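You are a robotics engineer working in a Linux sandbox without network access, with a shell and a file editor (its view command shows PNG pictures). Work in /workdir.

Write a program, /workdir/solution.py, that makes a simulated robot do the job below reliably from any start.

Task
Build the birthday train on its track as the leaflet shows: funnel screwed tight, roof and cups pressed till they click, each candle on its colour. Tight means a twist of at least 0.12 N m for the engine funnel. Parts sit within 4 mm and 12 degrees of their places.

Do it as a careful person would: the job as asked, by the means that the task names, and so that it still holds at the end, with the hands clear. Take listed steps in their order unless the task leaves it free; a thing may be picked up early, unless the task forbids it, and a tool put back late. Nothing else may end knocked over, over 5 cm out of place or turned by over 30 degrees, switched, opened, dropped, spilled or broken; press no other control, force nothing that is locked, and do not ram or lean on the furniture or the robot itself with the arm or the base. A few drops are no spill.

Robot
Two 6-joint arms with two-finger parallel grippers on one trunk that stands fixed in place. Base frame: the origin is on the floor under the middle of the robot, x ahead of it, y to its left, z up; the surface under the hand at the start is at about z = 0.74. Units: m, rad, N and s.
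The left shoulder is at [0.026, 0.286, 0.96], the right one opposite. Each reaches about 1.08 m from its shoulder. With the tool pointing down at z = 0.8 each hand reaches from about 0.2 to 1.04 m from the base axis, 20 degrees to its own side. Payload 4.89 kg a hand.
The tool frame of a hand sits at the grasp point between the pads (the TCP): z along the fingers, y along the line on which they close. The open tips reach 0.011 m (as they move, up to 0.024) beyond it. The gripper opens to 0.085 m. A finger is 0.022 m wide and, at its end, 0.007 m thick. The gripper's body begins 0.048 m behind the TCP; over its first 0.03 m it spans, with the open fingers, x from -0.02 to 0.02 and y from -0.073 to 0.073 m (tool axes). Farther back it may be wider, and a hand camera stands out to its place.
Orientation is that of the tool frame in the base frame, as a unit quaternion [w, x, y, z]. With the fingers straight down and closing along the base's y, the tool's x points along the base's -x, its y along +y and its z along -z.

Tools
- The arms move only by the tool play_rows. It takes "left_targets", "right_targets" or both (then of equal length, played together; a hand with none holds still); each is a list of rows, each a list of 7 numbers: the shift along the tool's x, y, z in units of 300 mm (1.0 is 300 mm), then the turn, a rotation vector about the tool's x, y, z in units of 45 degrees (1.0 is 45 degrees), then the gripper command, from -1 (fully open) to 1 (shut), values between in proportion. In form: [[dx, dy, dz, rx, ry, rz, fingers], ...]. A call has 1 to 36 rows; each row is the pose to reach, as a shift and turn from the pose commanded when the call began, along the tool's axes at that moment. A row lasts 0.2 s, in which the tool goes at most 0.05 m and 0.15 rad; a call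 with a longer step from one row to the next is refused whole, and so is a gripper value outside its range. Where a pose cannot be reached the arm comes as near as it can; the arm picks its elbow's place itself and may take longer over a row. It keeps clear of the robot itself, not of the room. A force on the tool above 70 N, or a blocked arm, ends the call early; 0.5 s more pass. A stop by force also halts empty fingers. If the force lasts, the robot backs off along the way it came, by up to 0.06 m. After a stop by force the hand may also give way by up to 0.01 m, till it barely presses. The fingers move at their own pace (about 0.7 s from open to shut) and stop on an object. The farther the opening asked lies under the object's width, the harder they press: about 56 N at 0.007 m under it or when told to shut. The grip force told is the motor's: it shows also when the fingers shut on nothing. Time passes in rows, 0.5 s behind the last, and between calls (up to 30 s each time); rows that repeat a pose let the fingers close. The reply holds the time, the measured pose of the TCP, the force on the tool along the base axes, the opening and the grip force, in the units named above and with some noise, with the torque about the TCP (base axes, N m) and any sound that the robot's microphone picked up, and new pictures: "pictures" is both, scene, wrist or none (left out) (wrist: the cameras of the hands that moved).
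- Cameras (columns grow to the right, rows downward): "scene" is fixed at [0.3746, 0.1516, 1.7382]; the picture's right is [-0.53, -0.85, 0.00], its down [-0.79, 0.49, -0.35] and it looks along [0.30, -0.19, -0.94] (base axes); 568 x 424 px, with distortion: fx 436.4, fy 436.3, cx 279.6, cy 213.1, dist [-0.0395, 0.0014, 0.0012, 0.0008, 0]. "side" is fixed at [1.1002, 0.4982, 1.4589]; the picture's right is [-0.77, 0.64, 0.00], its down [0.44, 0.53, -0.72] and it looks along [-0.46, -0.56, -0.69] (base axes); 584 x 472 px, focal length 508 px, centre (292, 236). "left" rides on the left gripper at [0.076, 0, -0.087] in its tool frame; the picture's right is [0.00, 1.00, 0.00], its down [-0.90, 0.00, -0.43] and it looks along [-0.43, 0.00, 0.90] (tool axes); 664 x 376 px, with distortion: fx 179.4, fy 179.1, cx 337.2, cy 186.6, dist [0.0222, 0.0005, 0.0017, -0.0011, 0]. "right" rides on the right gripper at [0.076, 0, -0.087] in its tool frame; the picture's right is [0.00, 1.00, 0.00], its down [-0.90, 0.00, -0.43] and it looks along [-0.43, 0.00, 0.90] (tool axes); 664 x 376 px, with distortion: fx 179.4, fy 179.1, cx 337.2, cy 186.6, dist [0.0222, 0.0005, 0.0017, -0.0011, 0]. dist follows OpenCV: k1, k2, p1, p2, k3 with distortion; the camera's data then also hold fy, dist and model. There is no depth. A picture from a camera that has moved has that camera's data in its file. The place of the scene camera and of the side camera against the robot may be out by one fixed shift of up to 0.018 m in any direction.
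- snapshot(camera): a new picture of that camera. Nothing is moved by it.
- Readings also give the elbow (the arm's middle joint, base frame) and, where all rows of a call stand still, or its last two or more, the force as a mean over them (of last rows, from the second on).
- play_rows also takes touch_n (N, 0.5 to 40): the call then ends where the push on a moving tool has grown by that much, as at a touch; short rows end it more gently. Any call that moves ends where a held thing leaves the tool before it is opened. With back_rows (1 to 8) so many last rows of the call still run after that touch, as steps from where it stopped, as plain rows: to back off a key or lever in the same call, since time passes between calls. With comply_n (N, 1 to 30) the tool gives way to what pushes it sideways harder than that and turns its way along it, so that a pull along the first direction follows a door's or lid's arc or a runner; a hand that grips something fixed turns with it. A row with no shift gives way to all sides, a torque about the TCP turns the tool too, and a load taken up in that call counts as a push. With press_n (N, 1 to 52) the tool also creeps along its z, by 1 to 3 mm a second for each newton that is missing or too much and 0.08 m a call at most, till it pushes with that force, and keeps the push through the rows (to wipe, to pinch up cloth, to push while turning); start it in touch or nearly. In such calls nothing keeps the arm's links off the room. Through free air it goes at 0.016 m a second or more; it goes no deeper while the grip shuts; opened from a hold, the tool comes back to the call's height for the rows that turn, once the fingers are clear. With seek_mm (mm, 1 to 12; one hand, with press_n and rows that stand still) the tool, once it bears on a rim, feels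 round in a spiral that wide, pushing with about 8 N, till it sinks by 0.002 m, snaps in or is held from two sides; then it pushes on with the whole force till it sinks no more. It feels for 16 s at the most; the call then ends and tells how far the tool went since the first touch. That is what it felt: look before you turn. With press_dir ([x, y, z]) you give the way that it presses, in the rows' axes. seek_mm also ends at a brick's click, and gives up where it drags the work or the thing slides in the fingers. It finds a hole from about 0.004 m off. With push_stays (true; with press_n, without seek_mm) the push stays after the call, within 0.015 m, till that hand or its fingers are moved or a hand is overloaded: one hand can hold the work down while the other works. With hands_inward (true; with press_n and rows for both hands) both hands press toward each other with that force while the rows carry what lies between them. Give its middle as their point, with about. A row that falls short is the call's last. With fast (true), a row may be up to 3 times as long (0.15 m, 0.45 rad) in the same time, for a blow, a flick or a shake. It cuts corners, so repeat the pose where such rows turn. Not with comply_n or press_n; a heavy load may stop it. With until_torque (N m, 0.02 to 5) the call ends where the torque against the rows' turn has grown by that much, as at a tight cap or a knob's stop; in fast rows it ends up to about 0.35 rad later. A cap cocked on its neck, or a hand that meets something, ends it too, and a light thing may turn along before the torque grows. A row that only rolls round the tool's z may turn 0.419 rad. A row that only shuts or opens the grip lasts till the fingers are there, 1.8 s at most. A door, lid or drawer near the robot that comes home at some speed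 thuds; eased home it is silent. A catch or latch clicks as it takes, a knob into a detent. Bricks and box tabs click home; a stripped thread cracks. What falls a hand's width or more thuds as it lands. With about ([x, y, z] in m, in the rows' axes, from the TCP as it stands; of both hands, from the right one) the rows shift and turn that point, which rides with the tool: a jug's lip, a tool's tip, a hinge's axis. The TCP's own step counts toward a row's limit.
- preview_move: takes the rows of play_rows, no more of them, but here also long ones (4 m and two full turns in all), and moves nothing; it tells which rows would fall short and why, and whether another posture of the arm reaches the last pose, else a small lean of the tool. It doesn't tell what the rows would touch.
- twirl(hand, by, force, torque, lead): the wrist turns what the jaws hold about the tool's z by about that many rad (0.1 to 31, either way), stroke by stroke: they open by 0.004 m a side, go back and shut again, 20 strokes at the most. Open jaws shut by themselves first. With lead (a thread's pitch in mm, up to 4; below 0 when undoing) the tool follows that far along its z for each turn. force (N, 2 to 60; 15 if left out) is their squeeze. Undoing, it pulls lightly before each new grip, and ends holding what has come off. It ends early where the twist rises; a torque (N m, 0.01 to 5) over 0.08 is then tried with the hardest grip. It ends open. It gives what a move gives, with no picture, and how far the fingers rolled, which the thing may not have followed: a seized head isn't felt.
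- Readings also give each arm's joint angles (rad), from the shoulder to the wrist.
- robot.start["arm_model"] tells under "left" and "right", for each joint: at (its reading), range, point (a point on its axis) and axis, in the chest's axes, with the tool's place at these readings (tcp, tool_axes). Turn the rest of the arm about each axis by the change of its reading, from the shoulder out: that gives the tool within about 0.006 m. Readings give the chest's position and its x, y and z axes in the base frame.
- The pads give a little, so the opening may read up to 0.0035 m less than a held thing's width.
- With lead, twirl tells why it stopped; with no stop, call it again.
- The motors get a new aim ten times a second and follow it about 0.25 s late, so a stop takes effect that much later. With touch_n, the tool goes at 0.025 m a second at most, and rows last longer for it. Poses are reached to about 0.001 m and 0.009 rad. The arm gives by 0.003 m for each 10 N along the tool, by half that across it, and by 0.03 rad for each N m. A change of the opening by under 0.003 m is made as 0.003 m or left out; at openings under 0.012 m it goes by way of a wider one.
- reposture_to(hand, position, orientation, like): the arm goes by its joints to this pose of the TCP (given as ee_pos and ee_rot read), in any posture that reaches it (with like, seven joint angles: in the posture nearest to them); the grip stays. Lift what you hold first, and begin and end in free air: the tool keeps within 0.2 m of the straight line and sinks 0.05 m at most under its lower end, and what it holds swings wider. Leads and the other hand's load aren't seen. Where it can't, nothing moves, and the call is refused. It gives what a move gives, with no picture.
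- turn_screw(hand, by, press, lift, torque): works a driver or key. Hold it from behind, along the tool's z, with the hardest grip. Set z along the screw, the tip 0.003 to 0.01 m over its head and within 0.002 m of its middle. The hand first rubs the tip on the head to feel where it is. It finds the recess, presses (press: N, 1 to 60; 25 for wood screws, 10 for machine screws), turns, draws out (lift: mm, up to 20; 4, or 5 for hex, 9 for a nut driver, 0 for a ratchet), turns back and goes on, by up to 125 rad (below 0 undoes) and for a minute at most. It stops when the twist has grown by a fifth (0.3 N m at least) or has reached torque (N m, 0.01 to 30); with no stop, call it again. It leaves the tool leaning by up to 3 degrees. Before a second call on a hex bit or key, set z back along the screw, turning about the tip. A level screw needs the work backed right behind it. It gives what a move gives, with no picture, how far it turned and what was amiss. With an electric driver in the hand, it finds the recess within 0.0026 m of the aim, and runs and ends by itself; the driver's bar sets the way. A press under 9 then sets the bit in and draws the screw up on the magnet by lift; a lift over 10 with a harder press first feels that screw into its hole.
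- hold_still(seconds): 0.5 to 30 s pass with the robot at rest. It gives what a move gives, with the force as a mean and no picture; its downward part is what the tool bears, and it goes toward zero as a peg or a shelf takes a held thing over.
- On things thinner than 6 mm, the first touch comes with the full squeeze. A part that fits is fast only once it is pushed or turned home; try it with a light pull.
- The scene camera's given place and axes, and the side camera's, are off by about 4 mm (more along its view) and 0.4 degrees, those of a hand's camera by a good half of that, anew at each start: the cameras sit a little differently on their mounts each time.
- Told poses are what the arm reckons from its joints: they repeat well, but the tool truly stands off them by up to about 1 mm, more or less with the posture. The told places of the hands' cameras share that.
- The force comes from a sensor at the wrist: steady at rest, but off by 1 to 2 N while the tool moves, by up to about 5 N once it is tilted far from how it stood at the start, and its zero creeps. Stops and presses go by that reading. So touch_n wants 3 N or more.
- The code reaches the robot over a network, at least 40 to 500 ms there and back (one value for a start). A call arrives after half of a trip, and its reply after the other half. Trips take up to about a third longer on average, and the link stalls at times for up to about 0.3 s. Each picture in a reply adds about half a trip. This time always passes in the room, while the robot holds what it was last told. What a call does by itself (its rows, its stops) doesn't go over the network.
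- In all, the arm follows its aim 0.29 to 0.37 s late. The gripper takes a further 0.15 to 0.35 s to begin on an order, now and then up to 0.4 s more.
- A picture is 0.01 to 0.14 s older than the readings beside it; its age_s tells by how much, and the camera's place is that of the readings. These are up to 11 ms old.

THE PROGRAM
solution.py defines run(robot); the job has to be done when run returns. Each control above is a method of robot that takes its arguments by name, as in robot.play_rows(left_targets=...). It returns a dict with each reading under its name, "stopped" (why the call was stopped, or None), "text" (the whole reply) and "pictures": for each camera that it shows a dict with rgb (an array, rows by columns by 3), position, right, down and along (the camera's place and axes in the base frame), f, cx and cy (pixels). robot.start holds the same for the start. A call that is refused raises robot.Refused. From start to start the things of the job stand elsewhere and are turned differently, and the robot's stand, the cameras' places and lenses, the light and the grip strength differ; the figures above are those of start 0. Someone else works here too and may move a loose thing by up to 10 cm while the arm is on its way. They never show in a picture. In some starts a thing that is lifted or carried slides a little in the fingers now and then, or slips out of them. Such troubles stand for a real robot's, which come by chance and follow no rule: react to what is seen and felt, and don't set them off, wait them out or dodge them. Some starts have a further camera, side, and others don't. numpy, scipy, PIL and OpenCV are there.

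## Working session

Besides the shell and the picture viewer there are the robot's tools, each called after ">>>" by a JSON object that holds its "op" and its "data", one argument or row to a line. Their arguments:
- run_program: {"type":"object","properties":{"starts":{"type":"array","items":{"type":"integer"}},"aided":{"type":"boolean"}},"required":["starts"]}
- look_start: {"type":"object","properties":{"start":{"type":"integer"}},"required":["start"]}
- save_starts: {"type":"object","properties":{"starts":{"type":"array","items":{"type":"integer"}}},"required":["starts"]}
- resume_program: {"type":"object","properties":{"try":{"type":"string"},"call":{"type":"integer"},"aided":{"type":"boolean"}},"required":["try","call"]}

Start 0 reads:
t: 0.0
left_ee_pos: [0.5365, 0.1624, 1.0708]
left_ee_rot: [0.0, -0.001, 1.0, 0.0]
left_force: [0.0, 0.0, 0.0]
left_wrist_torque: [0.0, 0.0, 0.0]
left_finger_gap: 0.0851
left_grasp_force: 0.0
left_joint angles: [0.246, 0.093, 0.0, 1.658, 1.752, 1.571, 0.246]
left_elbow: [0.0959, 0.404, 1.3828]
right_ee_pos: [0.6634, -0.3174, 1.074]
right_ee_rot: [0.0, -0.001, 1.0, 0.0]
right_force: [0.0, 0.0, 0.0]
right_wrist_torque: [0.0, 0.0, 0.0]
right_finger_gap: 0.0851
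right_grasp_force: 0.1
right_joint angles: [-0.052, 0.26, 0.0, 1.45, 1.71, 1.571, -0.054]
right_elbow: [0.1691, -0.4189, 1.371]
chest position: [0.0002, 0.0001, 0.9599]
chest axes: [[1.0, 0.0004, 0.0], [-0.0004, 1.0, 0.0], [0.0, 0.0, 1.0]]
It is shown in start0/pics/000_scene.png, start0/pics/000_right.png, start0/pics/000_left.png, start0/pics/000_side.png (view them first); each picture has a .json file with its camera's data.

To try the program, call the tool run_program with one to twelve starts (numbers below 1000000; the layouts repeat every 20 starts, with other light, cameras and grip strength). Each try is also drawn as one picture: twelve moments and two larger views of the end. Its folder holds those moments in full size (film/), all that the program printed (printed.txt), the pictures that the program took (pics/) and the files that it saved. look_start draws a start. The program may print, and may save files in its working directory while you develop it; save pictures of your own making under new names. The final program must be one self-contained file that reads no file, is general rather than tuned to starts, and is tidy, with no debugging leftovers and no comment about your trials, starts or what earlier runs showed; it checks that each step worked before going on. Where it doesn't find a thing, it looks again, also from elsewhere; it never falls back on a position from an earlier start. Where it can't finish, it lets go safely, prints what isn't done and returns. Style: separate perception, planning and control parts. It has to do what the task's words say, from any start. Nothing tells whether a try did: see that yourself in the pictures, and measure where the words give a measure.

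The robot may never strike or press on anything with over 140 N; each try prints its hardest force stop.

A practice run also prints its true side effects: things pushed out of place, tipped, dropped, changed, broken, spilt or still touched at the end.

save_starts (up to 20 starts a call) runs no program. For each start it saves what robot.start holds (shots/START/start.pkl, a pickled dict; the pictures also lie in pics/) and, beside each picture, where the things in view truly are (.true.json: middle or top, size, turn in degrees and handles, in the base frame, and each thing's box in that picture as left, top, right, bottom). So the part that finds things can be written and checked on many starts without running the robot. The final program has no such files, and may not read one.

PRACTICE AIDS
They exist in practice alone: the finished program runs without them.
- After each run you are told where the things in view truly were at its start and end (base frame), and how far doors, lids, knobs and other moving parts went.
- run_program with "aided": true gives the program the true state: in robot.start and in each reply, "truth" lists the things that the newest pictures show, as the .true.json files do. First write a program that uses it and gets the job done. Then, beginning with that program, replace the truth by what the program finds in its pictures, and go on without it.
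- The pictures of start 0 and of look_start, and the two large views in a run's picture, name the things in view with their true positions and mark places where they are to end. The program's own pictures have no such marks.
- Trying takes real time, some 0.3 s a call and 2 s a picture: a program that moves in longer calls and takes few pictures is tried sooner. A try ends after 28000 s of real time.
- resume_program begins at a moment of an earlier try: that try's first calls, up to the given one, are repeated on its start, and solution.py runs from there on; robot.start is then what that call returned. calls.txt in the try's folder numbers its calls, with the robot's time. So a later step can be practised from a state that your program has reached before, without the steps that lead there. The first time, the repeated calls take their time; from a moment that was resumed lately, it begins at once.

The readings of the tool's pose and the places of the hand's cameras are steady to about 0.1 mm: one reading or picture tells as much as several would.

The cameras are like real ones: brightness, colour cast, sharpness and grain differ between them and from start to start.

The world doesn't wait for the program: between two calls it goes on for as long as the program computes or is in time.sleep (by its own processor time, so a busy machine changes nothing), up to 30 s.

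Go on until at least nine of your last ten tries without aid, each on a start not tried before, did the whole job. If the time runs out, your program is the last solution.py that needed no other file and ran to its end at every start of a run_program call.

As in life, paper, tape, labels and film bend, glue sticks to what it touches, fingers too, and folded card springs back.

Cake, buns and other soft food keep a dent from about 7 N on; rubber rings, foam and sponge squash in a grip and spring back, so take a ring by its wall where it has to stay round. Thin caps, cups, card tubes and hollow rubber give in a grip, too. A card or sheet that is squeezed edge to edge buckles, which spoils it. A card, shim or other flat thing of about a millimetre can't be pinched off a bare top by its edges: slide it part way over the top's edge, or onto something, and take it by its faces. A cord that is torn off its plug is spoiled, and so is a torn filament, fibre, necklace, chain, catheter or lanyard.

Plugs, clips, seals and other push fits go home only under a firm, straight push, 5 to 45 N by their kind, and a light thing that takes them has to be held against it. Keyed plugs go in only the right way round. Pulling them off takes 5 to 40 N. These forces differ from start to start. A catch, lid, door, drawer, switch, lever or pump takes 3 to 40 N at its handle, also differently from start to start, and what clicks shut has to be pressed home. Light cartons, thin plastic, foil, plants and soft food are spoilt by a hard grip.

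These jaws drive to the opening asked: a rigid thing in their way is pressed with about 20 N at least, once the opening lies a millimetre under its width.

```bash
cd /workdir; ls -laR . | head -60; cat start0/pics/*.json; nproc; free -g; python3 -c "import cv2, scipy, numpy; print(cv2.__version__, scipy.__version__, numpy.__version__)"
```

```text
.:
total 16
drwxr-xr-x  4 agent agent 4096 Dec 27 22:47 .
drwxr-xr-x 22 root  root  4096 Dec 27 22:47 ..
drwxr-xr-x  2 agent agent 4096 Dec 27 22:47 pics
drwxr-xr-x  3 agent agent 4096 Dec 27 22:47 start0

./pics:
total 8
drwxr-xr-x 2 agent agent 4096 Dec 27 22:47 .
drwxr-xr-x 4 agent agent 4096 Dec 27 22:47 ..

./start0:
total 12
drwxr-xr-x 3 agent agent 4096 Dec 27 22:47 .
drwxr-xr-x 4 agent agent 4096 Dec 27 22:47 ..
drwxr-xr-x 2 agent agent 4096 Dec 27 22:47 pics

./start0/pics:
total 1524
drwxr-xr-x 2 agent agent   4096 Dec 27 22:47 .
drwxr-xr-x 3 agent agent   4096 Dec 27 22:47 ..
-rw-r--r-- 1 agent agent    274 Jan  1  1970 000_left.json
-rw-r--r-- 1 agent agent 316292 Jan  1  1970 000_left.png
-rw-r--r-- 1 agent agent    272 Jan  1  1970 000_right.json
-rw-r--r-- 1 agent agent 377159 Jan  1  1970 000_right.png
-rw-r--r-- 1 agent agent    275 Jan  1  1970 000_scene.json
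-rw-r--r-- 1 agent agent 395442 Jan  1  1970 000_scene.png
-rw-r--r-- 1 agent agent    196 Jan  1  1970 000_side.json
-rw-r--r-- 1 agent agent 437836 Jan  1  1970 000_side.png
{"position": [0.4611, 0.1614, 1.1577], "right": [-0.0012, 1.0, -0.0001], "down": [0.9024, 0.0011, 0.4308], "along": [0.4308, 0.0005, -0.9024], "f": 179.4, "cx": 337.2, "cy": 186.6, "fy": 179.1, "dist": [0.0222, 0.0005, 0.0017, -0.0011, 0], "model": "radial", "age_s": 0.041}{"position": [0.5864, -0.3175, 1.161], "right": [-0.0012, 1.0, 0.0001], "down": [0.9028, 0.001, 0.4302], "along": [0.4302, 0.0005, -0.9028], "f": 179.4, "cx": 337.2, "cy": 186.6, "fy": 179.1, "dist": [0.0222, 0.0005, 0.0017, -0.0011, 0], "model": "radial", "age_s": 0.044}{"position": [0.3746, 0.1516, 1.7382], "right": [-0.528, -0.8493, 0.0], "down": [-0.7942, 0.4937, -0.3541], "along": [0.3007, -0.187, -0.9352], "f": 436.4, "cx": 279.6, "cy": 213.1, "fy": 436.3, "dist": [-0.0395, 0.0014, 0.0012, 0.0008, 0], "model": "radial", "age_s": 0.029}{"position": [1.1002, 0.4982, 1.4589], "right": [-0.769, 0.6393, 0.0], "down": [0.4422, 0.532, -0.7221], "along": [-0.4616, -0.5553, -0.6918], "f": 508.0, "cx": 292.0, "cy": 236.0, "age_s": 0.046}2
               total        used        free      shared  buff/cache   available
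Mem:               3           0           3           0           0           3
Swap:              0           0           0
4.12.0 1.16.1 2.3.5
```

View /workdir/start0/pics/000_scene.png

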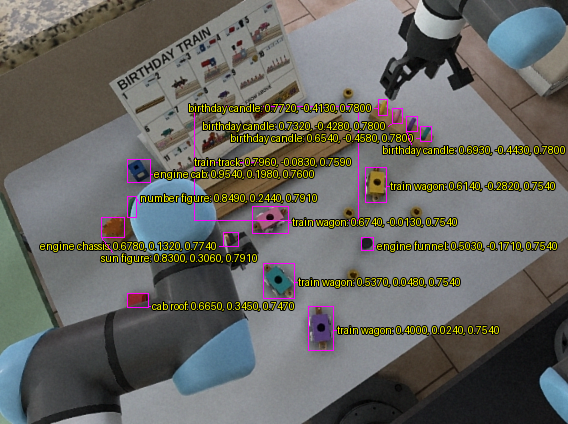

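View /workdir/start0/pics/000_right.png

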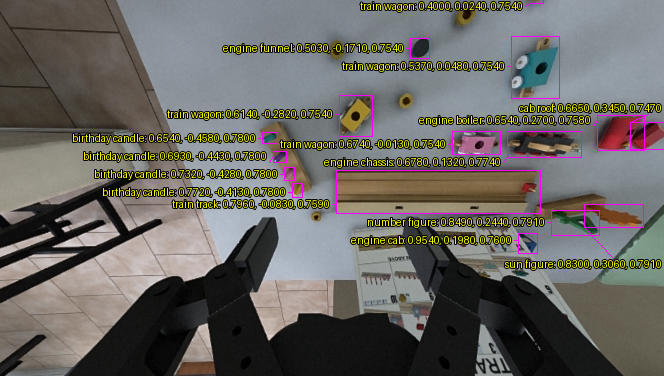

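View /workdir/start0/pics/000_left.png

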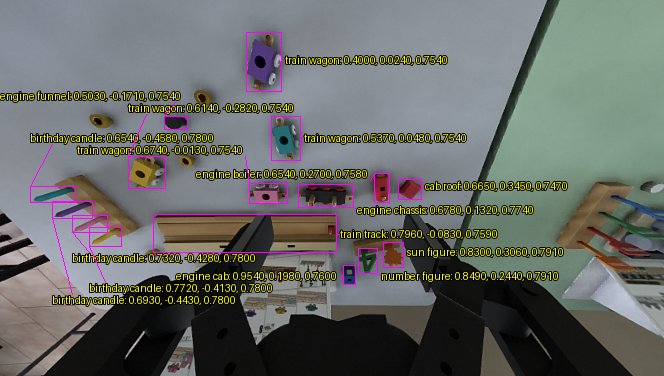

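View /workdir/start0/pics/000_side.png

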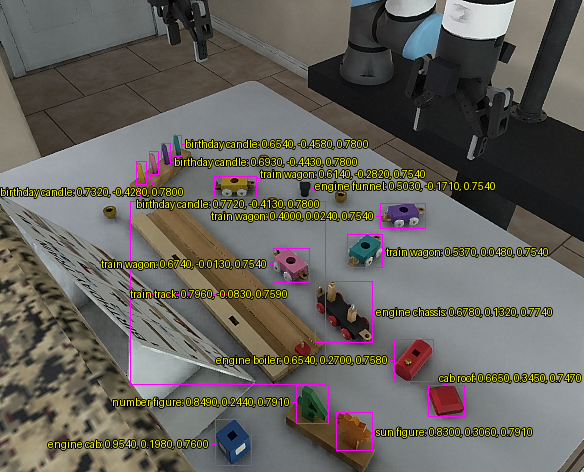

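>>> {"op": "save_starts", "data": {
  "starts": [0,1,2,3,4,5,6,7,8,9,10,11,12,13,14,15,16,17,18,19]
}}

```text
shots/0: start.pkl, pics/000_scene.true.json, pics/000_right.true.json, pics/000_left.true.json, pics/000_side.true.json
shots/1: start.pkl, pics/000_scene.true.json, pics/000_right.true.json, pics/000_left.true.json, pics/000_side.true.json
shots/2: start.pkl, pics/000_scene.true.json, pics/000_right.true.json, pics/000_left.true.json, pics/000_side.true.json
shots/3: start.pkl, pics/000_scene.true.json, pics/000_right.true.json, pics/000_left.true.json, pics/000_side.true.json
shots/4: start.pkl, pics/000_scene.true.json, pics/000_right.true.json, pics/000_left.true.json, pics/000_side.true.json
shots/5: start.pkl, pics/000_scene.true.json, pics/000_right.true.json, pics/000_left.true.json, pics/000_side.true.json
shots/6: start.pkl, pics/000_scene.true.json, pics/000_right.true.json, pics/000_left.true.json, pics/000_side.true.json
shots/7: start.pkl, pics/000_scene.true.json, pics/000_right.true.json, pics/000_left.true.json, pics/000_side.true.json
shots/8: start.pkl, pics/000_scene.true.json, pics/000_right.true.json, pics/000_left.true.json, pics/000_side.true.json
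shots/9: start.pkl, pics/000_scene.true.json, pics/000_right.true.json, pics/000_left.true.json, pics/000_side.true.json
shots/10: start.pkl, pics/000_scene.true.json, pics/000_right.true.json, pics/000_left.true.json, pics/000_side.true.json
shots/11: start.pkl, pics/000_scene.true.json, pics/000_right.true.json, pics/000_left.true.json, pics/000_side.true.json
shots/12: start.pkl, pics/000_scene.true.json, pics/000_right.true.json, pics/000_left.true.json, pics/000_side.true.json
shots/13: start.pkl, pics/000_scene.true.json, pics/000_right.true.json, pics/000_left.true.json, pics/000_side.true.json
shots/14: start.pkl, pics/000_scene.true.json, pics/000_right.true.json, pics/000_left.true.json, pics/000_side.true.json
shots/15: start.pkl, pics/000_scene.true.json, pics/000_right.true.json, pics/000_left.true.json, pics/000_side.true.json
shots/16: start.pkl, pics/000_scene.true.json, pics/000_right.true.json, pics/000_left.true.json, pics/000_side.true.json
shots/17: start.pkl, pics/000_scene.true.json, pics/000_right.true.json, pics/000_left.true.json, pics/000_side.true.json
shots/18: start.pkl, pics/000_scene.true.json, pics/000_right.true.json, pics/000_left.true.json, pics/000_side.true.json
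shots/19: start.pkl, pics/000_scene.true.json, pics/000_right.true.json, pics/000_left.true.json, pics/000_side.true.json
```

```bash
cd /workdir; ls -la shots/0 shots/0/pics; cat shots/0/pics/000_scene.true.json; echo; python3 -c "
import pickle
d=pickle.load(open('shots/0/start.pkl','rb'))
for k,v in d.items():
    if k=='pictures':
        for c,p in v.items(): print(c,{a:(b.shape if a=='rgb' else b) for a,b in p.items()})
    else: print(k,':',v)
"
```

```text
shots/0:
total 2996
drwxr-xr-x  3 agent agent    4096 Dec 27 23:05 .
drwxr-xr-x 22 agent agent    4096 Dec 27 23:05 ..
drwxr-xr-x  2 agent agent    4096 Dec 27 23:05 pics
-rw-r--r--  1 agent agent 3052784 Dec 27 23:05 start.pkl

shots/0/pics:
total 1476
drwxr-xr-x 2 agent agent   4096 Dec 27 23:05 .
drwxr-xr-x 3 agent agent   4096 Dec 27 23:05 ..
-rw-r--r-- 1 agent agent    274 Jan  1  1970 000_left.json
-rw-r--r-- 1 agent agent 301040 Jan  1  1970 000_left.png
-rw-r--r-- 1 agent agent   2785 Jan  1  1970 000_left.true.json
-rw-r--r-- 1 agent agent    272 Jan  1  1970 000_right.json
-rw-r--r-- 1 agent agent 360023 Jan  1  1970 000_right.png
-rw-r--r-- 1 agent agent   2785 Jan  1  1970 000_right.true.json
-rw-r--r-- 1 agent agent    275 Jan  1  1970 000_scene.json
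-rw-r--r-- 1 agent agent 385359 Jan  1  1970 000_scene.png
-rw-r--r-- 1 agent agent   2763 Jan  1  1970 000_scene.true.json
-rw-r--r-- 1 agent agent    196 Jan  1  1970 000_side.json
-rw-r--r-- 1 agent agent 415595 Jan  1  1970 000_side.png
-rw-r--r-- 1 agent agent   2793 Jan  1  1970 000_side.true.json
{"time_s": 0.0, "things": [{"name": "train track", "centre": [0.796, -0.083, 0.759], "size": [0.478, 0.108, 0.038], "yaw": -90.0, "tilt": 0, "foot_top_z": [0.74, 0.778], "box": [194, 106, 358, 220]}, {"name": "engine chassis", "centre": [0.678, 0.132, 0.774], "size": [0.138, 0.047, 0.068], "yaw": -94.0, "tilt": 0, "foot_top_z": [0.74, 0.808], "box": [223, 232, 238, 246]}, {"name": "engine boiler", "centre": [0.654, 0.27, 0.758], "size": [0.064, 0.033, 0.037], "yaw": 8.0, "tilt": 0, "foot_top_z": [0.74, 0.777]}, {"name": "engine cab", "centre": [0.954, 0.198, 0.76], "size": [0.034, 0.034, 0.04], "yaw": 92.0, "tilt": 0, "foot_top_z": [0.74, 0.78], "box": [127, 159, 150, 182]}, {"name": "train wagon", "centre": [0.674, -0.013, 0.754], "size": [0.094, 0.047, 0.028], "yaw": -90.0, "tilt": 0, "foot_top_z": [0.74, 0.768], "box": [252, 206, 288, 233]}, {"name": "birthday candle", "centre": [0.732, -0.428, 0.78], "size": [0.012, 0.012, 0.07], "yaw": -69.0, "tilt": 0, "foot_top_z": [0.745, 0.815], "box": [392, 108, 402, 123]}, {"name": "train wagon", "centre": [0.537, 0.048, 0.754], "size": [0.094, 0.047, 0.028], "yaw": 8.0, "tilt": 0, "foot_top_z": [0.74, 0.768], "box": [263, 263, 294, 298]}, {"name": "birthday candle", "centre": [0.654, -0.458, 0.78], "size": [0.012, 0.012, 0.07], "yaw": -69.0, "tilt": 0, "foot_top_z": [0.745, 0.815], "box": [420, 126, 431, 141]}, {"name": "train wagon", "centre": [0.614, -0.282, 0.754], "size": [0.094, 0.047, 0.028], "yaw": -38.0, "tilt": 0, "foot_top_z":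 [0.74, 0.768], "box": [365, 167, 386, 202]}, {"name": "birthday candle", "centre": [0.772, -0.413, 0.78], "size": [0.012, 0.012, 0.07], "yaw": -69.0, "tilt": 0, "foot_top_z": [0.745, 0.815], "box": [378, 99, 387, 115]}, {"name": "train wagon", "centre": [0.4, 0.024, 0.754], "size": [0.094, 0.047, 0.028], "yaw": -27.0, "tilt": 0, "foot_top_z": [0.74, 0.768], "box": [308, 306, 333, 350]}, {"name": "birthday candle", "centre": [0.693, -0.443, 0.78], "size": [0.012, 0.012, 0.07], "yaw": -69.0, "tilt": 0, "foot_top_z": [0.745, 0.815], "box": [406, 116, 417, 131]}, {"name": "sun figure", "centre": [0.83, 0.306, 0.791], "size": [0.049, 0.008, 0.092], "yaw": -74.0, "tilt": 0, "foot_top_z": [0.745, 0.837], "box": [101, 217, 124, 237]}, {"name": "number figure", "centre": [0.849, 0.244, 0.791], "size": [0.048, 0.008, 0.092], "yaw": -74.0, "tilt": 0, "foot_top_z": [0.745, 0.837], "box": [127, 196, 136, 217]}, {"name": "engine funnel", "centre": [0.503, -0.171, 0.754], "size": [0.026, 0.026, 0.029], "yaw": -68.0, "tilt": 0, "foot_top_z": [0.74, 0.769], "box": [361, 237, 373, 250]}, {"name": "cab roof", "centre": [0.665, 0.345, 0.747], "size": [0.042, 0.042, 0.015], "yaw": 149.0, "tilt": 0, "foot_top_z": [0.74, 0.755], "box": [127, 293, 148, 307]}]}
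stopped : None
text : t: 0.0
left_ee_pos: [0.5365, 0.1624, 1.0708]
left_ee_rot: [0.0, -0.001, 1.0, 0.0]
left_force: [0.0, 0.0, 0.0]
left_wrist_torque: [0.0, 0.0, 0.0]
left_finger_gap: 0.0851
left_grasp_force: 0.0
left_joint angles: [0.246, 0.093, 0.0, 1.658, 1.752, 1.571, 0.246]
left_elbow: [0.0959, 0.404, 1.3828]
right_ee_pos: [0.6634, -0.3174, 1.074]
right_ee_rot: [0.0, -0.001, 1.0, 0.0]
right_force: [0.0, 0.0, 0.0]
right_wrist_torque: [0.0, 0.0, 0.0]
right_finger_gap: 0.0851
right_grasp_force: 0.1
right_joint angles: [-0.052, 0.26, 0.0, 1.45, 1.71, 1.571, -0.054]
right_elbow: [0.1691, -0.4189, 1.371]
chest position: [0.0002, 0.0001, 0.9599]
chest axes: [[1.0, 0.0004, 0.0], [-0.0004, 1.0, 0.0], [0.0, 0.0, 1.0]]
t : 0.0
left_ee_pos : [0.5365, 0.1624, 1.0708]
left_ee_rot : [0.0, -0.001, 1.0, 0.0]
left_force : [0.0, 0.0, 0.0]
left_wrist_torque : [0.0, 0.0, 0.0]
left_finger_gap : 0.0851
left_grasp_force : 0.0
left_joint angles : [0.246, 0.093, 0.0, 1.658, 1.752, 1.571, 0.246]
left_elbow : [0.0959, 0.404, 1.3828]
right_ee_pos : [0.6634, -0.3174, 1.074]
right_ee_rot : [0.0, -0.001, 1.0, 0.0]
right_force : [0.0, 0.0, 0.0]
right_wrist_torque : [0.0, 0.0, 0.0]
right_finger_gap : 0.0851
right_grasp_force : 0.1
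right_joint angles : [-0.052, 0.26, 0.0, 1.45, 1.71, 1.571, -0.054]
right_elbow : [0.1691, -0.4189, 1.371]
chest position : [0.0002, 0.0001, 0.9599]
chest axes : [[1.0, 0.0004, 0.0], [-0.0004, 1.0, 0.0], [0.0, 0.0, 1.0]]
scene {'position': array([0.3746, 0.1516, 1.7382]), 'right': array([-0.528 , -0.8493,  0.    ]), 'down': array([-0.7942,  0.4937, -0.3541]), 'along': array([ 0.3007, -0.187 , -0.9352]), 'f': 436.4, 'cx': 279.6, 'cy': 213.1, 'fy': 436.3, 'dist': array([-0.0395,  0.0014,  0.0012,  0.0008,  0.    ]), 'model': 'radial', 'age_s': 0.029, 'rgb': (424, 568, 3)}
right {'position': array([ 0.5864, -0.3175,  1.161 ]), 'right': array([-1.2e-03,  1.0e+00,  1.0e-04]), 'down': array([0.9028, 0.001 , 0.4302]), 'along': array([ 4.302e-01,  5.000e-04, -9.028e-01]), 'f': 179.4, 'cx': 337.2, 'cy': 186.6, 'fy': 179.1, 'dist': array([ 0.0222,  0.0005,  0.0017, -0.0011,  0.    ]), 'model': 'radial', 'age_s': 0.044, 'rgb': (376, 664, 3)}
left {'position': array([0.4611, 0.1614, 1.1577]), 'right': array([-1.2e-03,  1.0e+00, -1.0e-04]), 'down': array([0.9024, 0.0011, 0.4308]), 'along': array([ 4.308e-01,  5.000e-04, -9.024e-01]), 'f': 179.4, 'cx': 337.2, 'cy': 186.6, 'fy': 179.1, 'dist': array([ 0.0222,  0.0005,  0.0017, -0.0011,  0.    ]), 'model': 'radial', 'age_s': 0.041, 'rgb': (376, 664, 3)}
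side {'position': array([1.1002, 0.4982, 1.4589]), 'right': array([-0.769 ,  0.6393,  0.    ]), 'down': array([ 0.4422,  0.532 , -0.7221]), 'along': array([-0.4616, -0.5553, -0.6918]), 'f': 508.0, 'cx': 292.0, 'cy': 236.0, 'age_s': 0.046, 'rgb': (472, 584, 3)}
arm_model : {'left': {'at': [0.24592, 0.09268, 0.0, 1.65894, 1.75214, 1.57045, 0.24662], 'range': [[-2.96706, 2.96706], [-1.65806, 1.95477], [0.0, 0.0], [0.03491, 2.86234], [-1.15192, 4.76475], [-2.96706, 2.96706], [-3.05433, 3.05433]], 'point': [[0.06, 0.42, 0.0], [0.0264, 0.2862, 0.0], [0.0264, 0.2862, 0.0], [0.0965, 0.4036, 0.4232], [0.4705, 0.3097, 0.3527], [0.4395, 0.1866, 0.3527], [0.5366, 0.1622, 0.2528]], 'axis': [[0.0, 0.0, -1.0], [0.2435, 0.9699, 0.0], [0.0, 0.0, 0.0], [0.2435, 0.9699, 0.0], [-0.2435, -0.9699, 0.0], [0.9699, -0.2435, 0.0005], [-0.0005, 0.0004, 1.0]], 'slides': [False, False, False, False, False, False, False], 'tcp': [0.5366, 0.1621, 0.1107], 'tool_axes': [[-1.0, -0.0006, -0.0005], [-0.0006, 1.0, -0.0004], [0.0005, -0.0004, -1.0]]}, 'right': {'at': [-0.05271, 0.25953, 0.0, 1.45089, 1.71007, 1.57097, -0.05341], 'range': [[-2.96706, 2.96706], [-1.65806, 1.95477], [0.0, 0.0], [0.03491, 2.86234], [-1.15192, 4.76475], [-2.96706, 2.96706], [-3.05433, 3.05433]], 'point': [[0.06, -0.42, 0.0], [0.0673, -0.2822, 0.0], [0.0673, -0.2822, 0.0], [0.1693, -0.4188, 0.4108], [0.5569, -0.4392, 0.3562], [0.5636, -0.3124, 0.3562], [0.6634, -0.3177, 0.2561]], 'axis': [[0.0, 0.0, 1.0], [0.0527, 0.9986, 0.0], [0.0, 0.0, 0.0], [0.0527, 0.9986, 0.0], [-0.0527, -0.9986, 0.0], [-0.9986, 0.0527, 0.0004], [-0.0004, -0.0002, -1.0]], 'slides': [False, False, False, False, False, False, False], 'tcp': [0.6634, -0.3177, 0.1141], 'tool_axes': [[-1.0, -0.0007, 0.0004], [-0.0007, 1.0, -0.0002], [-0.0004, -0.0002, -1.0]]}}
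```

```bash
cd /workdir; mkdir -p dev view; cat > dev/up.py <<'E'
import sys, cv2
# up.py in out scale [x0 y0 x1 y1]
im=cv2.imread(sys.argv[1]); s=float(sys.argv[3])
if len(sys.argv)>4:
    x0,y0,x1,y1=map(int,sys.argv[4:8]); im=im[y0:y1,x0:x1]
cv2.imwrite(sys.argv[2],cv2.resize(im,None,fx=s,fy=s,interpolation=cv2.INTER_CUBIC))
E
python3 dev/up.py shots/0/pics/000_scene.png view/a.png 2.5
python3 dev/up.py shots/0/pics/000_side.png view/b.png 2.5
python3 dev/up.py shots/0/pics/000_scene.png view/c.png 6 100 0 320 180
python3 - <<'E'
import pickle,json
for s in range(20):
    d=pickle.load(open(f'shots/{s}/start.pkl','rb'))
    print(s,list(d['pictures']),d['left_ee_pos'],d['right_ee_pos'],d['chest position'],[(c,p['rgb'].shape[:2],p['f']) for c,p in d['pictures'].items()], d['pictures']['scene']['position'])
E
```

```text
0 ['scene', 'right', 'left', 'side'] [0.5365, 0.1624, 1.0708] [0.6634, -0.3174, 1.074] [0.0002, 0.0001, 0.9599] [('scene', (424, 568), 436.4), ('right', (376, 664), 179.4), ('left', (376, 664), 179.4), ('side', (472, 584), 508.0)] [0.3746 0.1516 1.7382]
1 ['scene', 'right', 'left', 'side'] [0.6007, 0.247, 1.087] [0.6232, -0.36, 1.042] [0.0001, -0.0, 0.9599] [('scene', (424, 568), 415.5), ('right', (376, 664), 179.4), ('left', (376, 664), 179.4), ('side', (472, 584), 533.0)] [ 0.402  -0.1694  1.8086]
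2 ['scene', 'right', 'left', 'side'] [0.5398, 0.151, 1.0573] [0.5007, -0.3631, 1.0164] [0.0001, 0.0, 0.96] [('scene', (424, 568), 371.3), ('right', (376, 664), 179.4), ('left', (376, 664), 179.4), ('side', (472, 584), 471.1)] [ 0.3648 -0.3464  1.7846]
3 ['scene', 'right', 'left', 'side'] [0.5969, 0.2692, 1.079] [0.6751, -0.2441, 0.9899] [0.0001, -0.0001, 0.9601] [('scene', (424, 568), 548.2), ('right', (376, 664), 179.4), ('left', (376, 664), 179.4), ('side', (472, 584), 648.4)] [ 0.8459 -0.1474  2.2234]
4 ['scene', 'right', 'left', 'side'] [0.6873, 0.3635, 1.0632] [0.6344, -0.251, 1.0827] [-0.0, 0.0001, 0.9599] [('scene', (424, 568), 402.6), ('right', (376, 664), 179.4), ('left', (376, 664), 179.4), ('side', (472, 584), 500.1)] [0.4668 0.0606 1.8797]
5 ['scene', 'right', 'left', 'side'] [0.5499, 0.1075, 0.9893] [0.6667, -0.3776, 1.0267] [0.0001, 0.0001, 0.96] [('scene', (424, 568), 548.2), ('right', (376, 664), 179.4), ('left', (376, 664), 179.4), ('side', (472, 584), 487.0)] [0.2527 0.057  2.0793]
6 ['scene', 'right', 'left', 'side'] [0.67, 0.2208, 1.0165] [0.6312, -0.322, 1.0324] [-0.0001, -0.0001, 0.9598] [('scene', (424, 568), 436.2), ('right', (376, 664), 179.4), ('left', (376, 664), 179.4), ('side', (472, 584), 648.4)] [0.5317 0.0768 1.824 ]
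7 ['scene', 'right', 'left', 'side'] [0.6046, 0.1744, 1.0032] [0.6286, -0.369, 1.0449] [0.0001, -0.0001, 0.96] [('scene', (424, 568), 466.5), ('right', (376, 664), 179.4), ('left', (376, 664), 179.4), ('side', (472, 584), 484.7)] [0.3418 0.0245 1.8809]
8 ['scene', 'right', 'left', 'side'] [0.6099, 0.3295, 1.0647] [0.5929, -0.1549, 1.0159] [-0.0001, -0.0001, 0.9599] [('scene', (424, 568), 470.7), ('right', (376, 664), 179.4), ('left', (376, 664), 179.4), ('side', (472, 584), 466.3)] [0.8284 0.0654 1.8276]
9 ['scene', 'right', 'left', 'side'] [0.5424, 0.141, 0.9856] [0.6594, -0.3267, 1.0542] [-0.0, 0.0001, 0.9599] [('scene', (424, 568), 377.7), ('right', (376, 664), 179.4), ('left', (376, 664), 179.4), ('side', (472, 584), 590.6)] [0.6429 0.162  1.8102]
10 ['scene', 'right', 'left', 'side'] [0.6435, 0.3092, 1.0276] [0.7017, -0.2601, 0.9839] [-0.0001, 0.0, 0.9601] [('scene', (424, 568), 516.9), ('right', (376, 664), 179.4), ('left', (376, 664), 179.4), ('side', (472, 584), 594.7)] [0.26   0.0252 1.7961]
11 ['scene', 'right', 'left', 'side'] [0.6037, 0.233, 1.0476] [0.522, -0.2034, 1.0625] [0.0001, -0.0, 0.9602] [('scene', (424, 568), 457.9), ('right', (376, 664), 179.4), ('left', (376, 664), 179.4), ('side', (472, 584), 519.4)] [0.4583 0.1116 1.8811]
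12 ['scene', 'right', 'left', 'side'] [0.5483, 0.116, 0.9898] [0.5569, -0.3227, 1.0031] [0.0001, -0.0, 0.9602] [('scene', (424, 568), 521.2), ('right', (376, 664), 179.4), ('left', (376, 664), 179.4), ('side', (472, 584), 427.6)] [ 0.217  -0.2076  2.1716]
13 ['scene', 'right', 'left', 'side'] [0.7125, 0.3182, 1.0081] [0.5839, -0.2436, 0.9821] [0.0001, -0.0001, 0.9601] [('scene', (424, 568), 390.8), ('right', (376, 664), 179.4), ('left', (376, 664), 179.4), ('side', (472, 584), 648.4)] [0.3879 0.056  1.8198]
14 ['scene', 'right', 'left', 'side'] [0.5431, 0.139, 0.9955] [0.5859, -0.2878, 1.0095] [-0.0001, -0.0002, 0.9601] [('scene', (424, 568), 538.9), ('right', (376, 664), 179.4), ('left', (376, 664), 179.4), ('side', (472, 584), 460.9)] [0.4278 0.1403 2.1863]
15 ['scene', 'right', 'left', 'side'] [0.6439, 0.0617, 0.993] [0.6584, -0.416, 1.0758] [0.0, -0.0, 0.9601] [('scene', (424, 568), 475.7), ('right', (376, 664), 179.4), ('left', (376, 664), 179.4), ('side', (472, 584), 648.4)] [ 0.2286 -0.226   1.8192]
16 ['scene', 'right', 'left', 'side'] [0.5651, 0.1922, 1.0036] [0.612, -0.3646, 1.0164] [-0.0, 0.0001, 0.96] [('scene', (424, 568), 369.2), ('right', (376, 664), 179.4), ('left', (376, 664), 179.4), ('side', (472, 584), 648.4)] [ 0.6844 -0.1567  1.8722]
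17 ['scene', 'right', 'left', 'side'] [0.5421, 0.1429, 1.0184] [0.6479, -0.3051, 1.0333] [0.0001, 0.0001, 0.96] [('scene', (424, 568), 330.7), ('right', (376, 664), 179.4), ('left', (376, 664), 179.4), ('side', (472, 584), 648.4)] [0.7704 0.1439 1.8289]
18 ['scene', 'right', 'left', 'side'] [0.5776, 0.2702, 1.019] [0.536, -0.1631, 1.0161] [-0.0001, -0.0, 0.9601] [('scene', (424, 568), 548.2), ('right', (376, 664), 179.4), ('left', (376, 664), 179.4), ('side', (472, 584), 548.2)] [0.2057 0.1349 2.1659]
19 ['scene', 'right', 'left', 'side'] [0.5629, 0.29, 1.0322] [0.5318, -0.1772, 0.9969] [-0.0001, -0.0, 0.96] [('scene', (424, 568), 426.8), ('right', (376, 664), 179.4), ('left', (376, 664), 179.4), ('side', (472, 584), 648.4)] [ 0.3936 -0.0107  1.9033]
```

View /workdir/view/a.png

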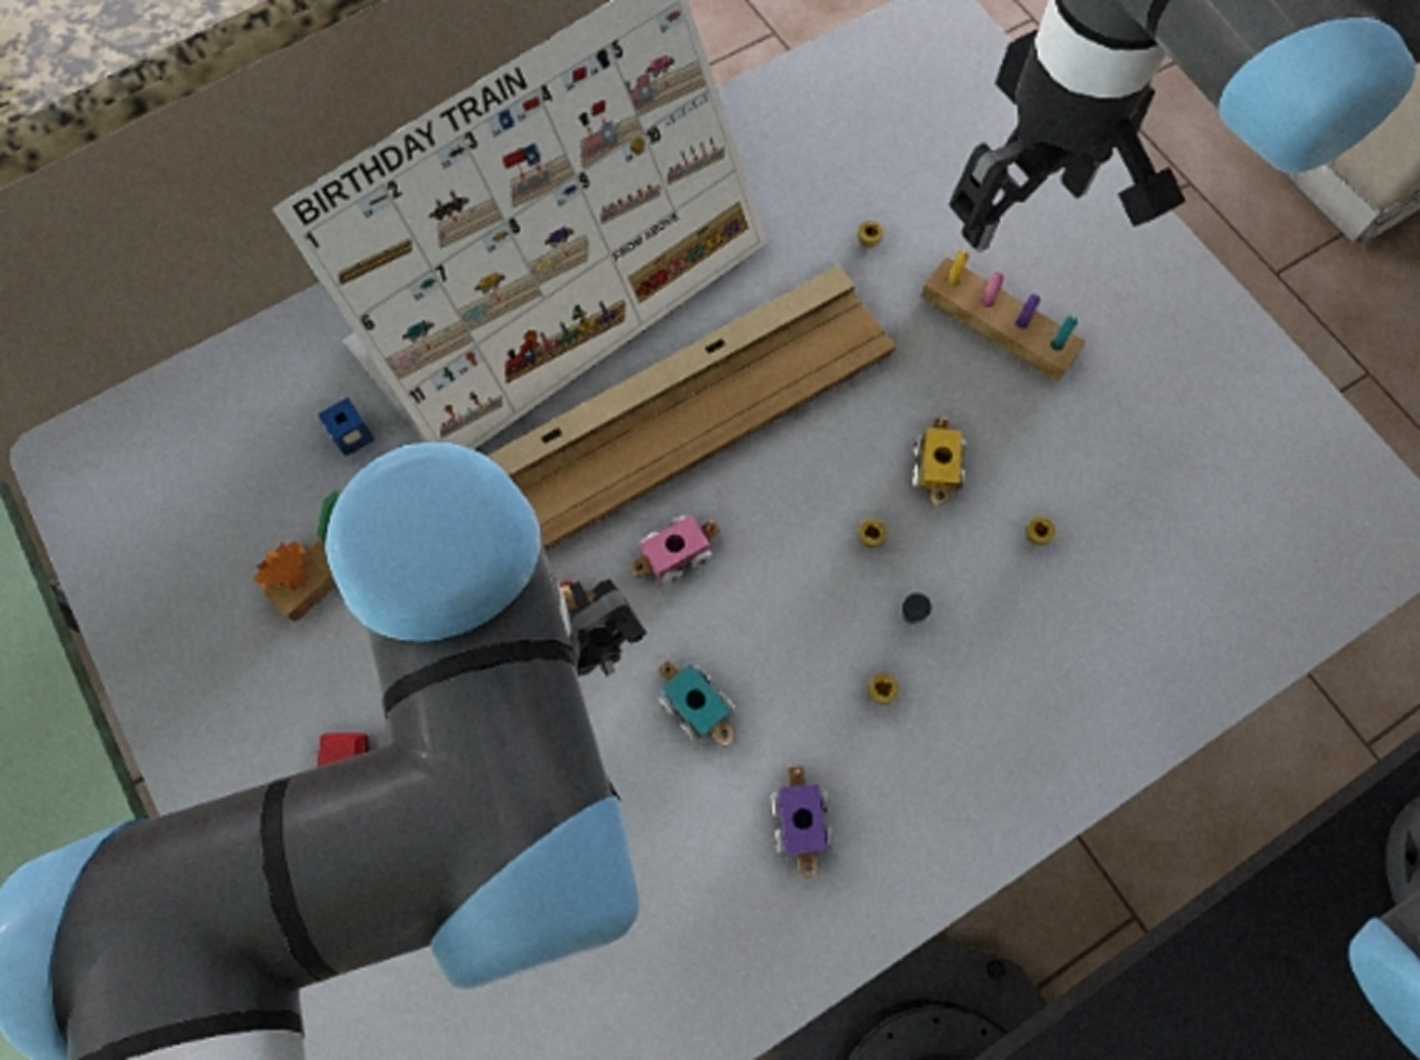

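View /workdir/view/b.png

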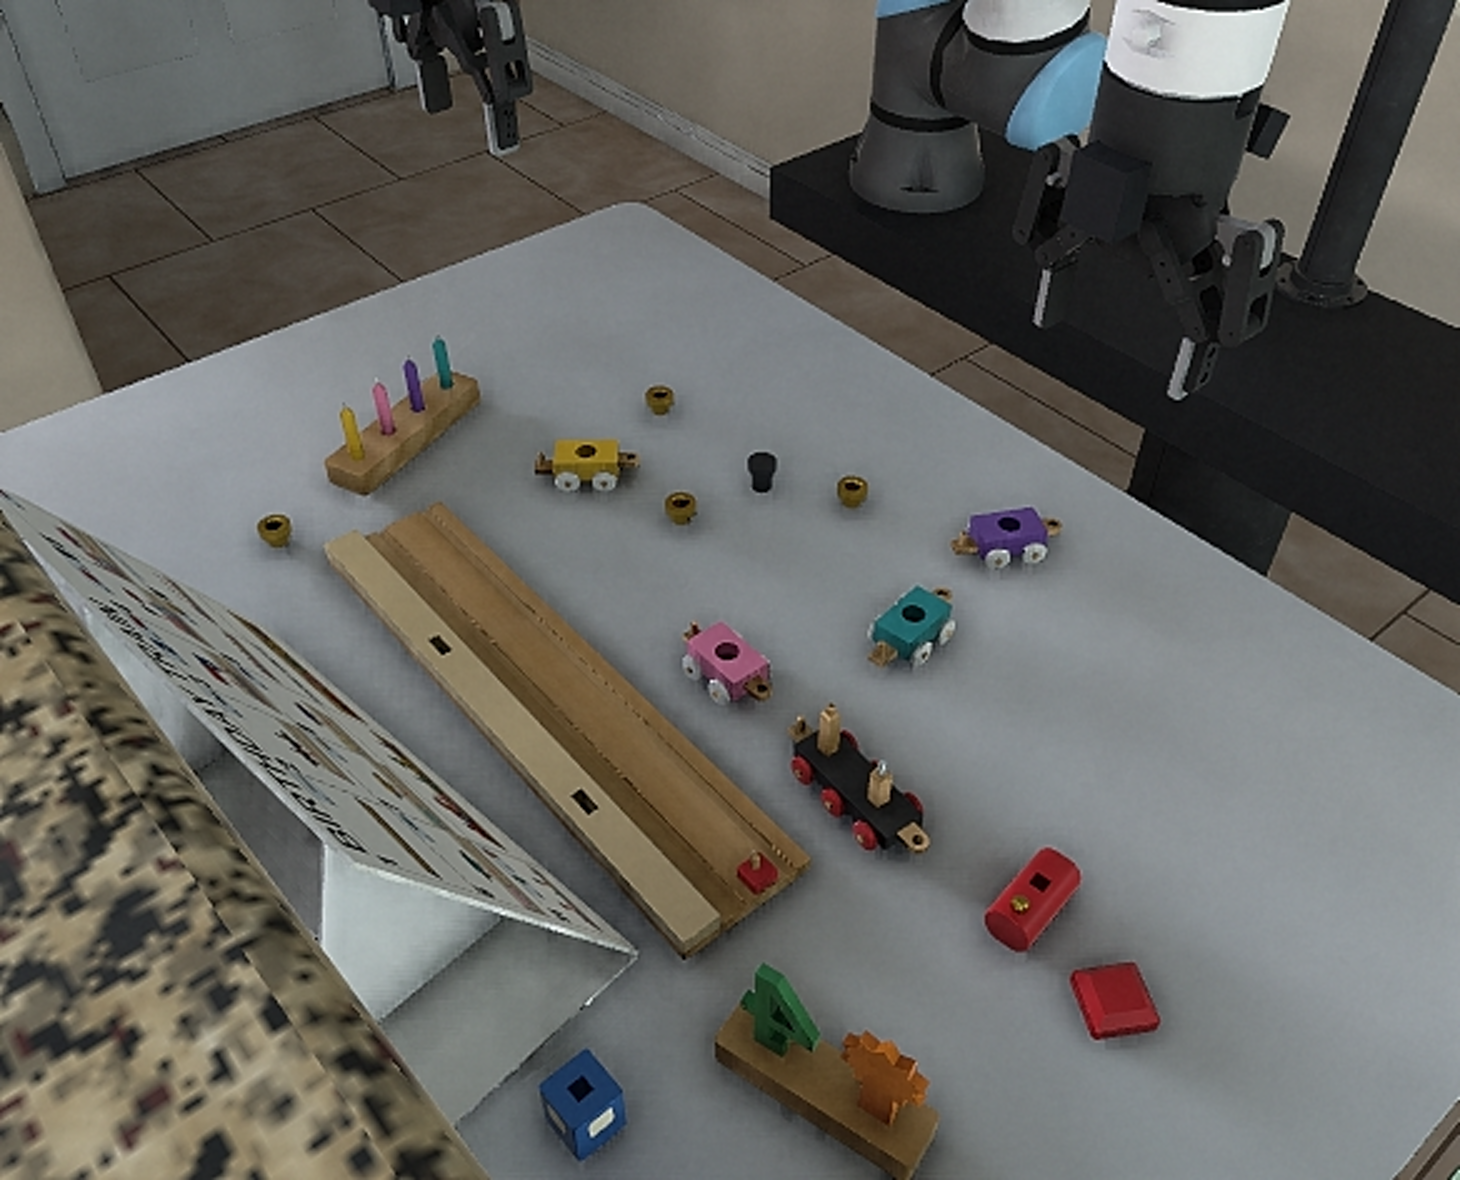

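View /workdir/view/c.png

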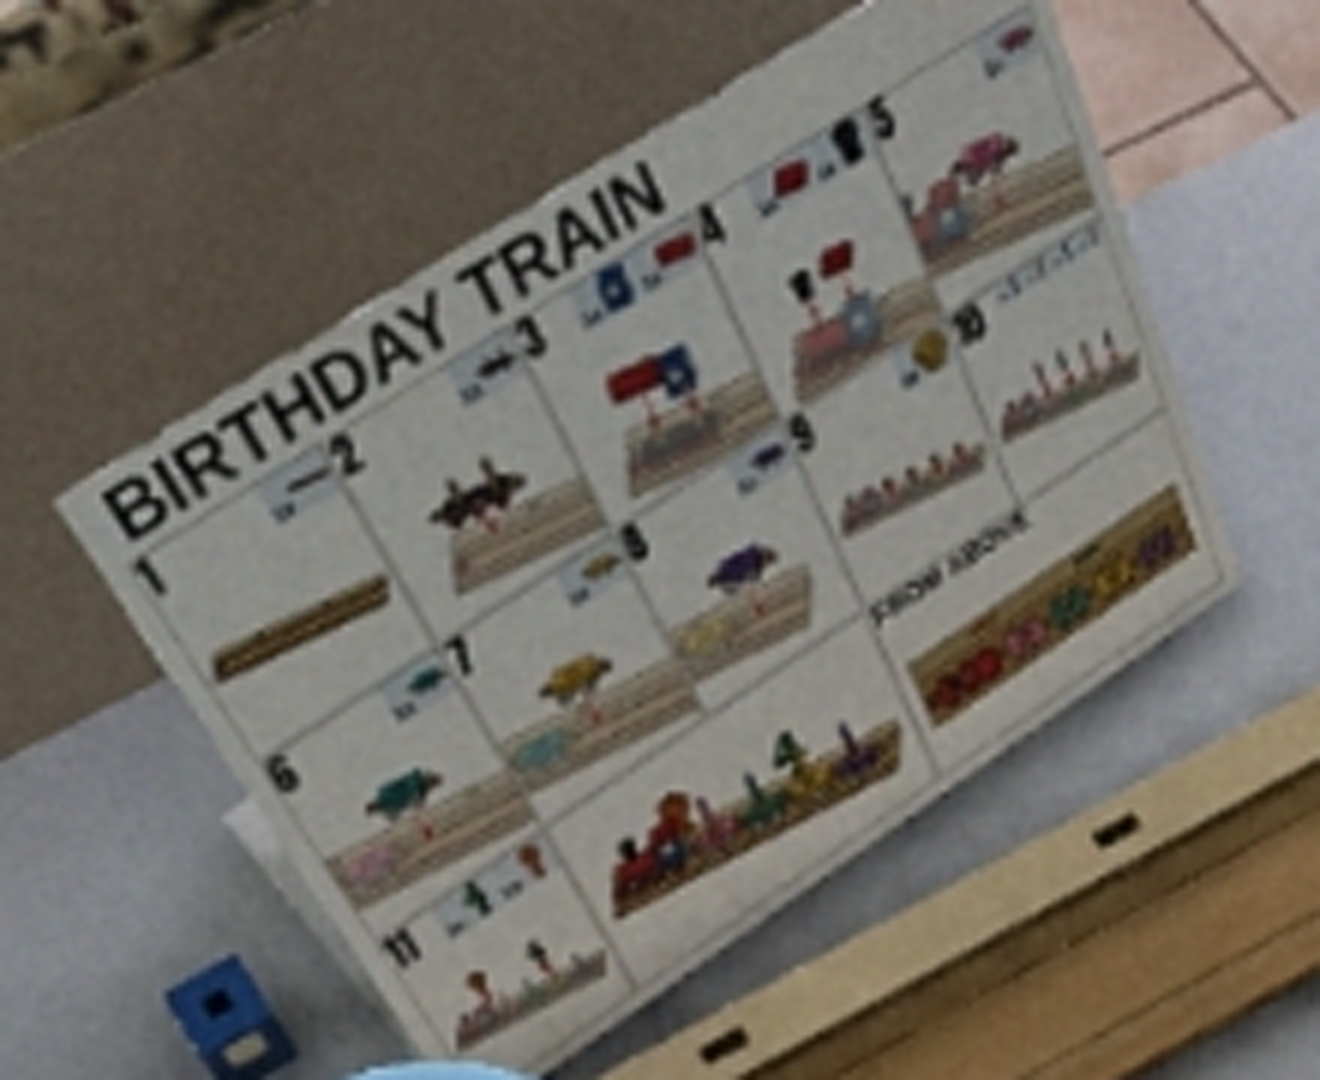

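```bash
cd /workdir; python3 - <<'E'
import cv2,numpy as np
for cam in ['scene','side']:
  for k in range(4):
    ims=[cv2.imread(f'shots/{s}/pics/000_{cam}.png') for s in range(k*6,min(20,k*6+6))]
    for i,im in enumerate(ims): cv2.putText(im,str(k*6+i),(5,25),0,0.9,(0,0,255),2)
    while len(ims)<6: ims.append(np.zeros_like(ims[0]))
    cv2.imwrite(f'view/{cam}{k}.png',np.vstack([np.hstack(ims[:3]),np.hstack(ims[3:])]))
E
```

```text
(no output)
```

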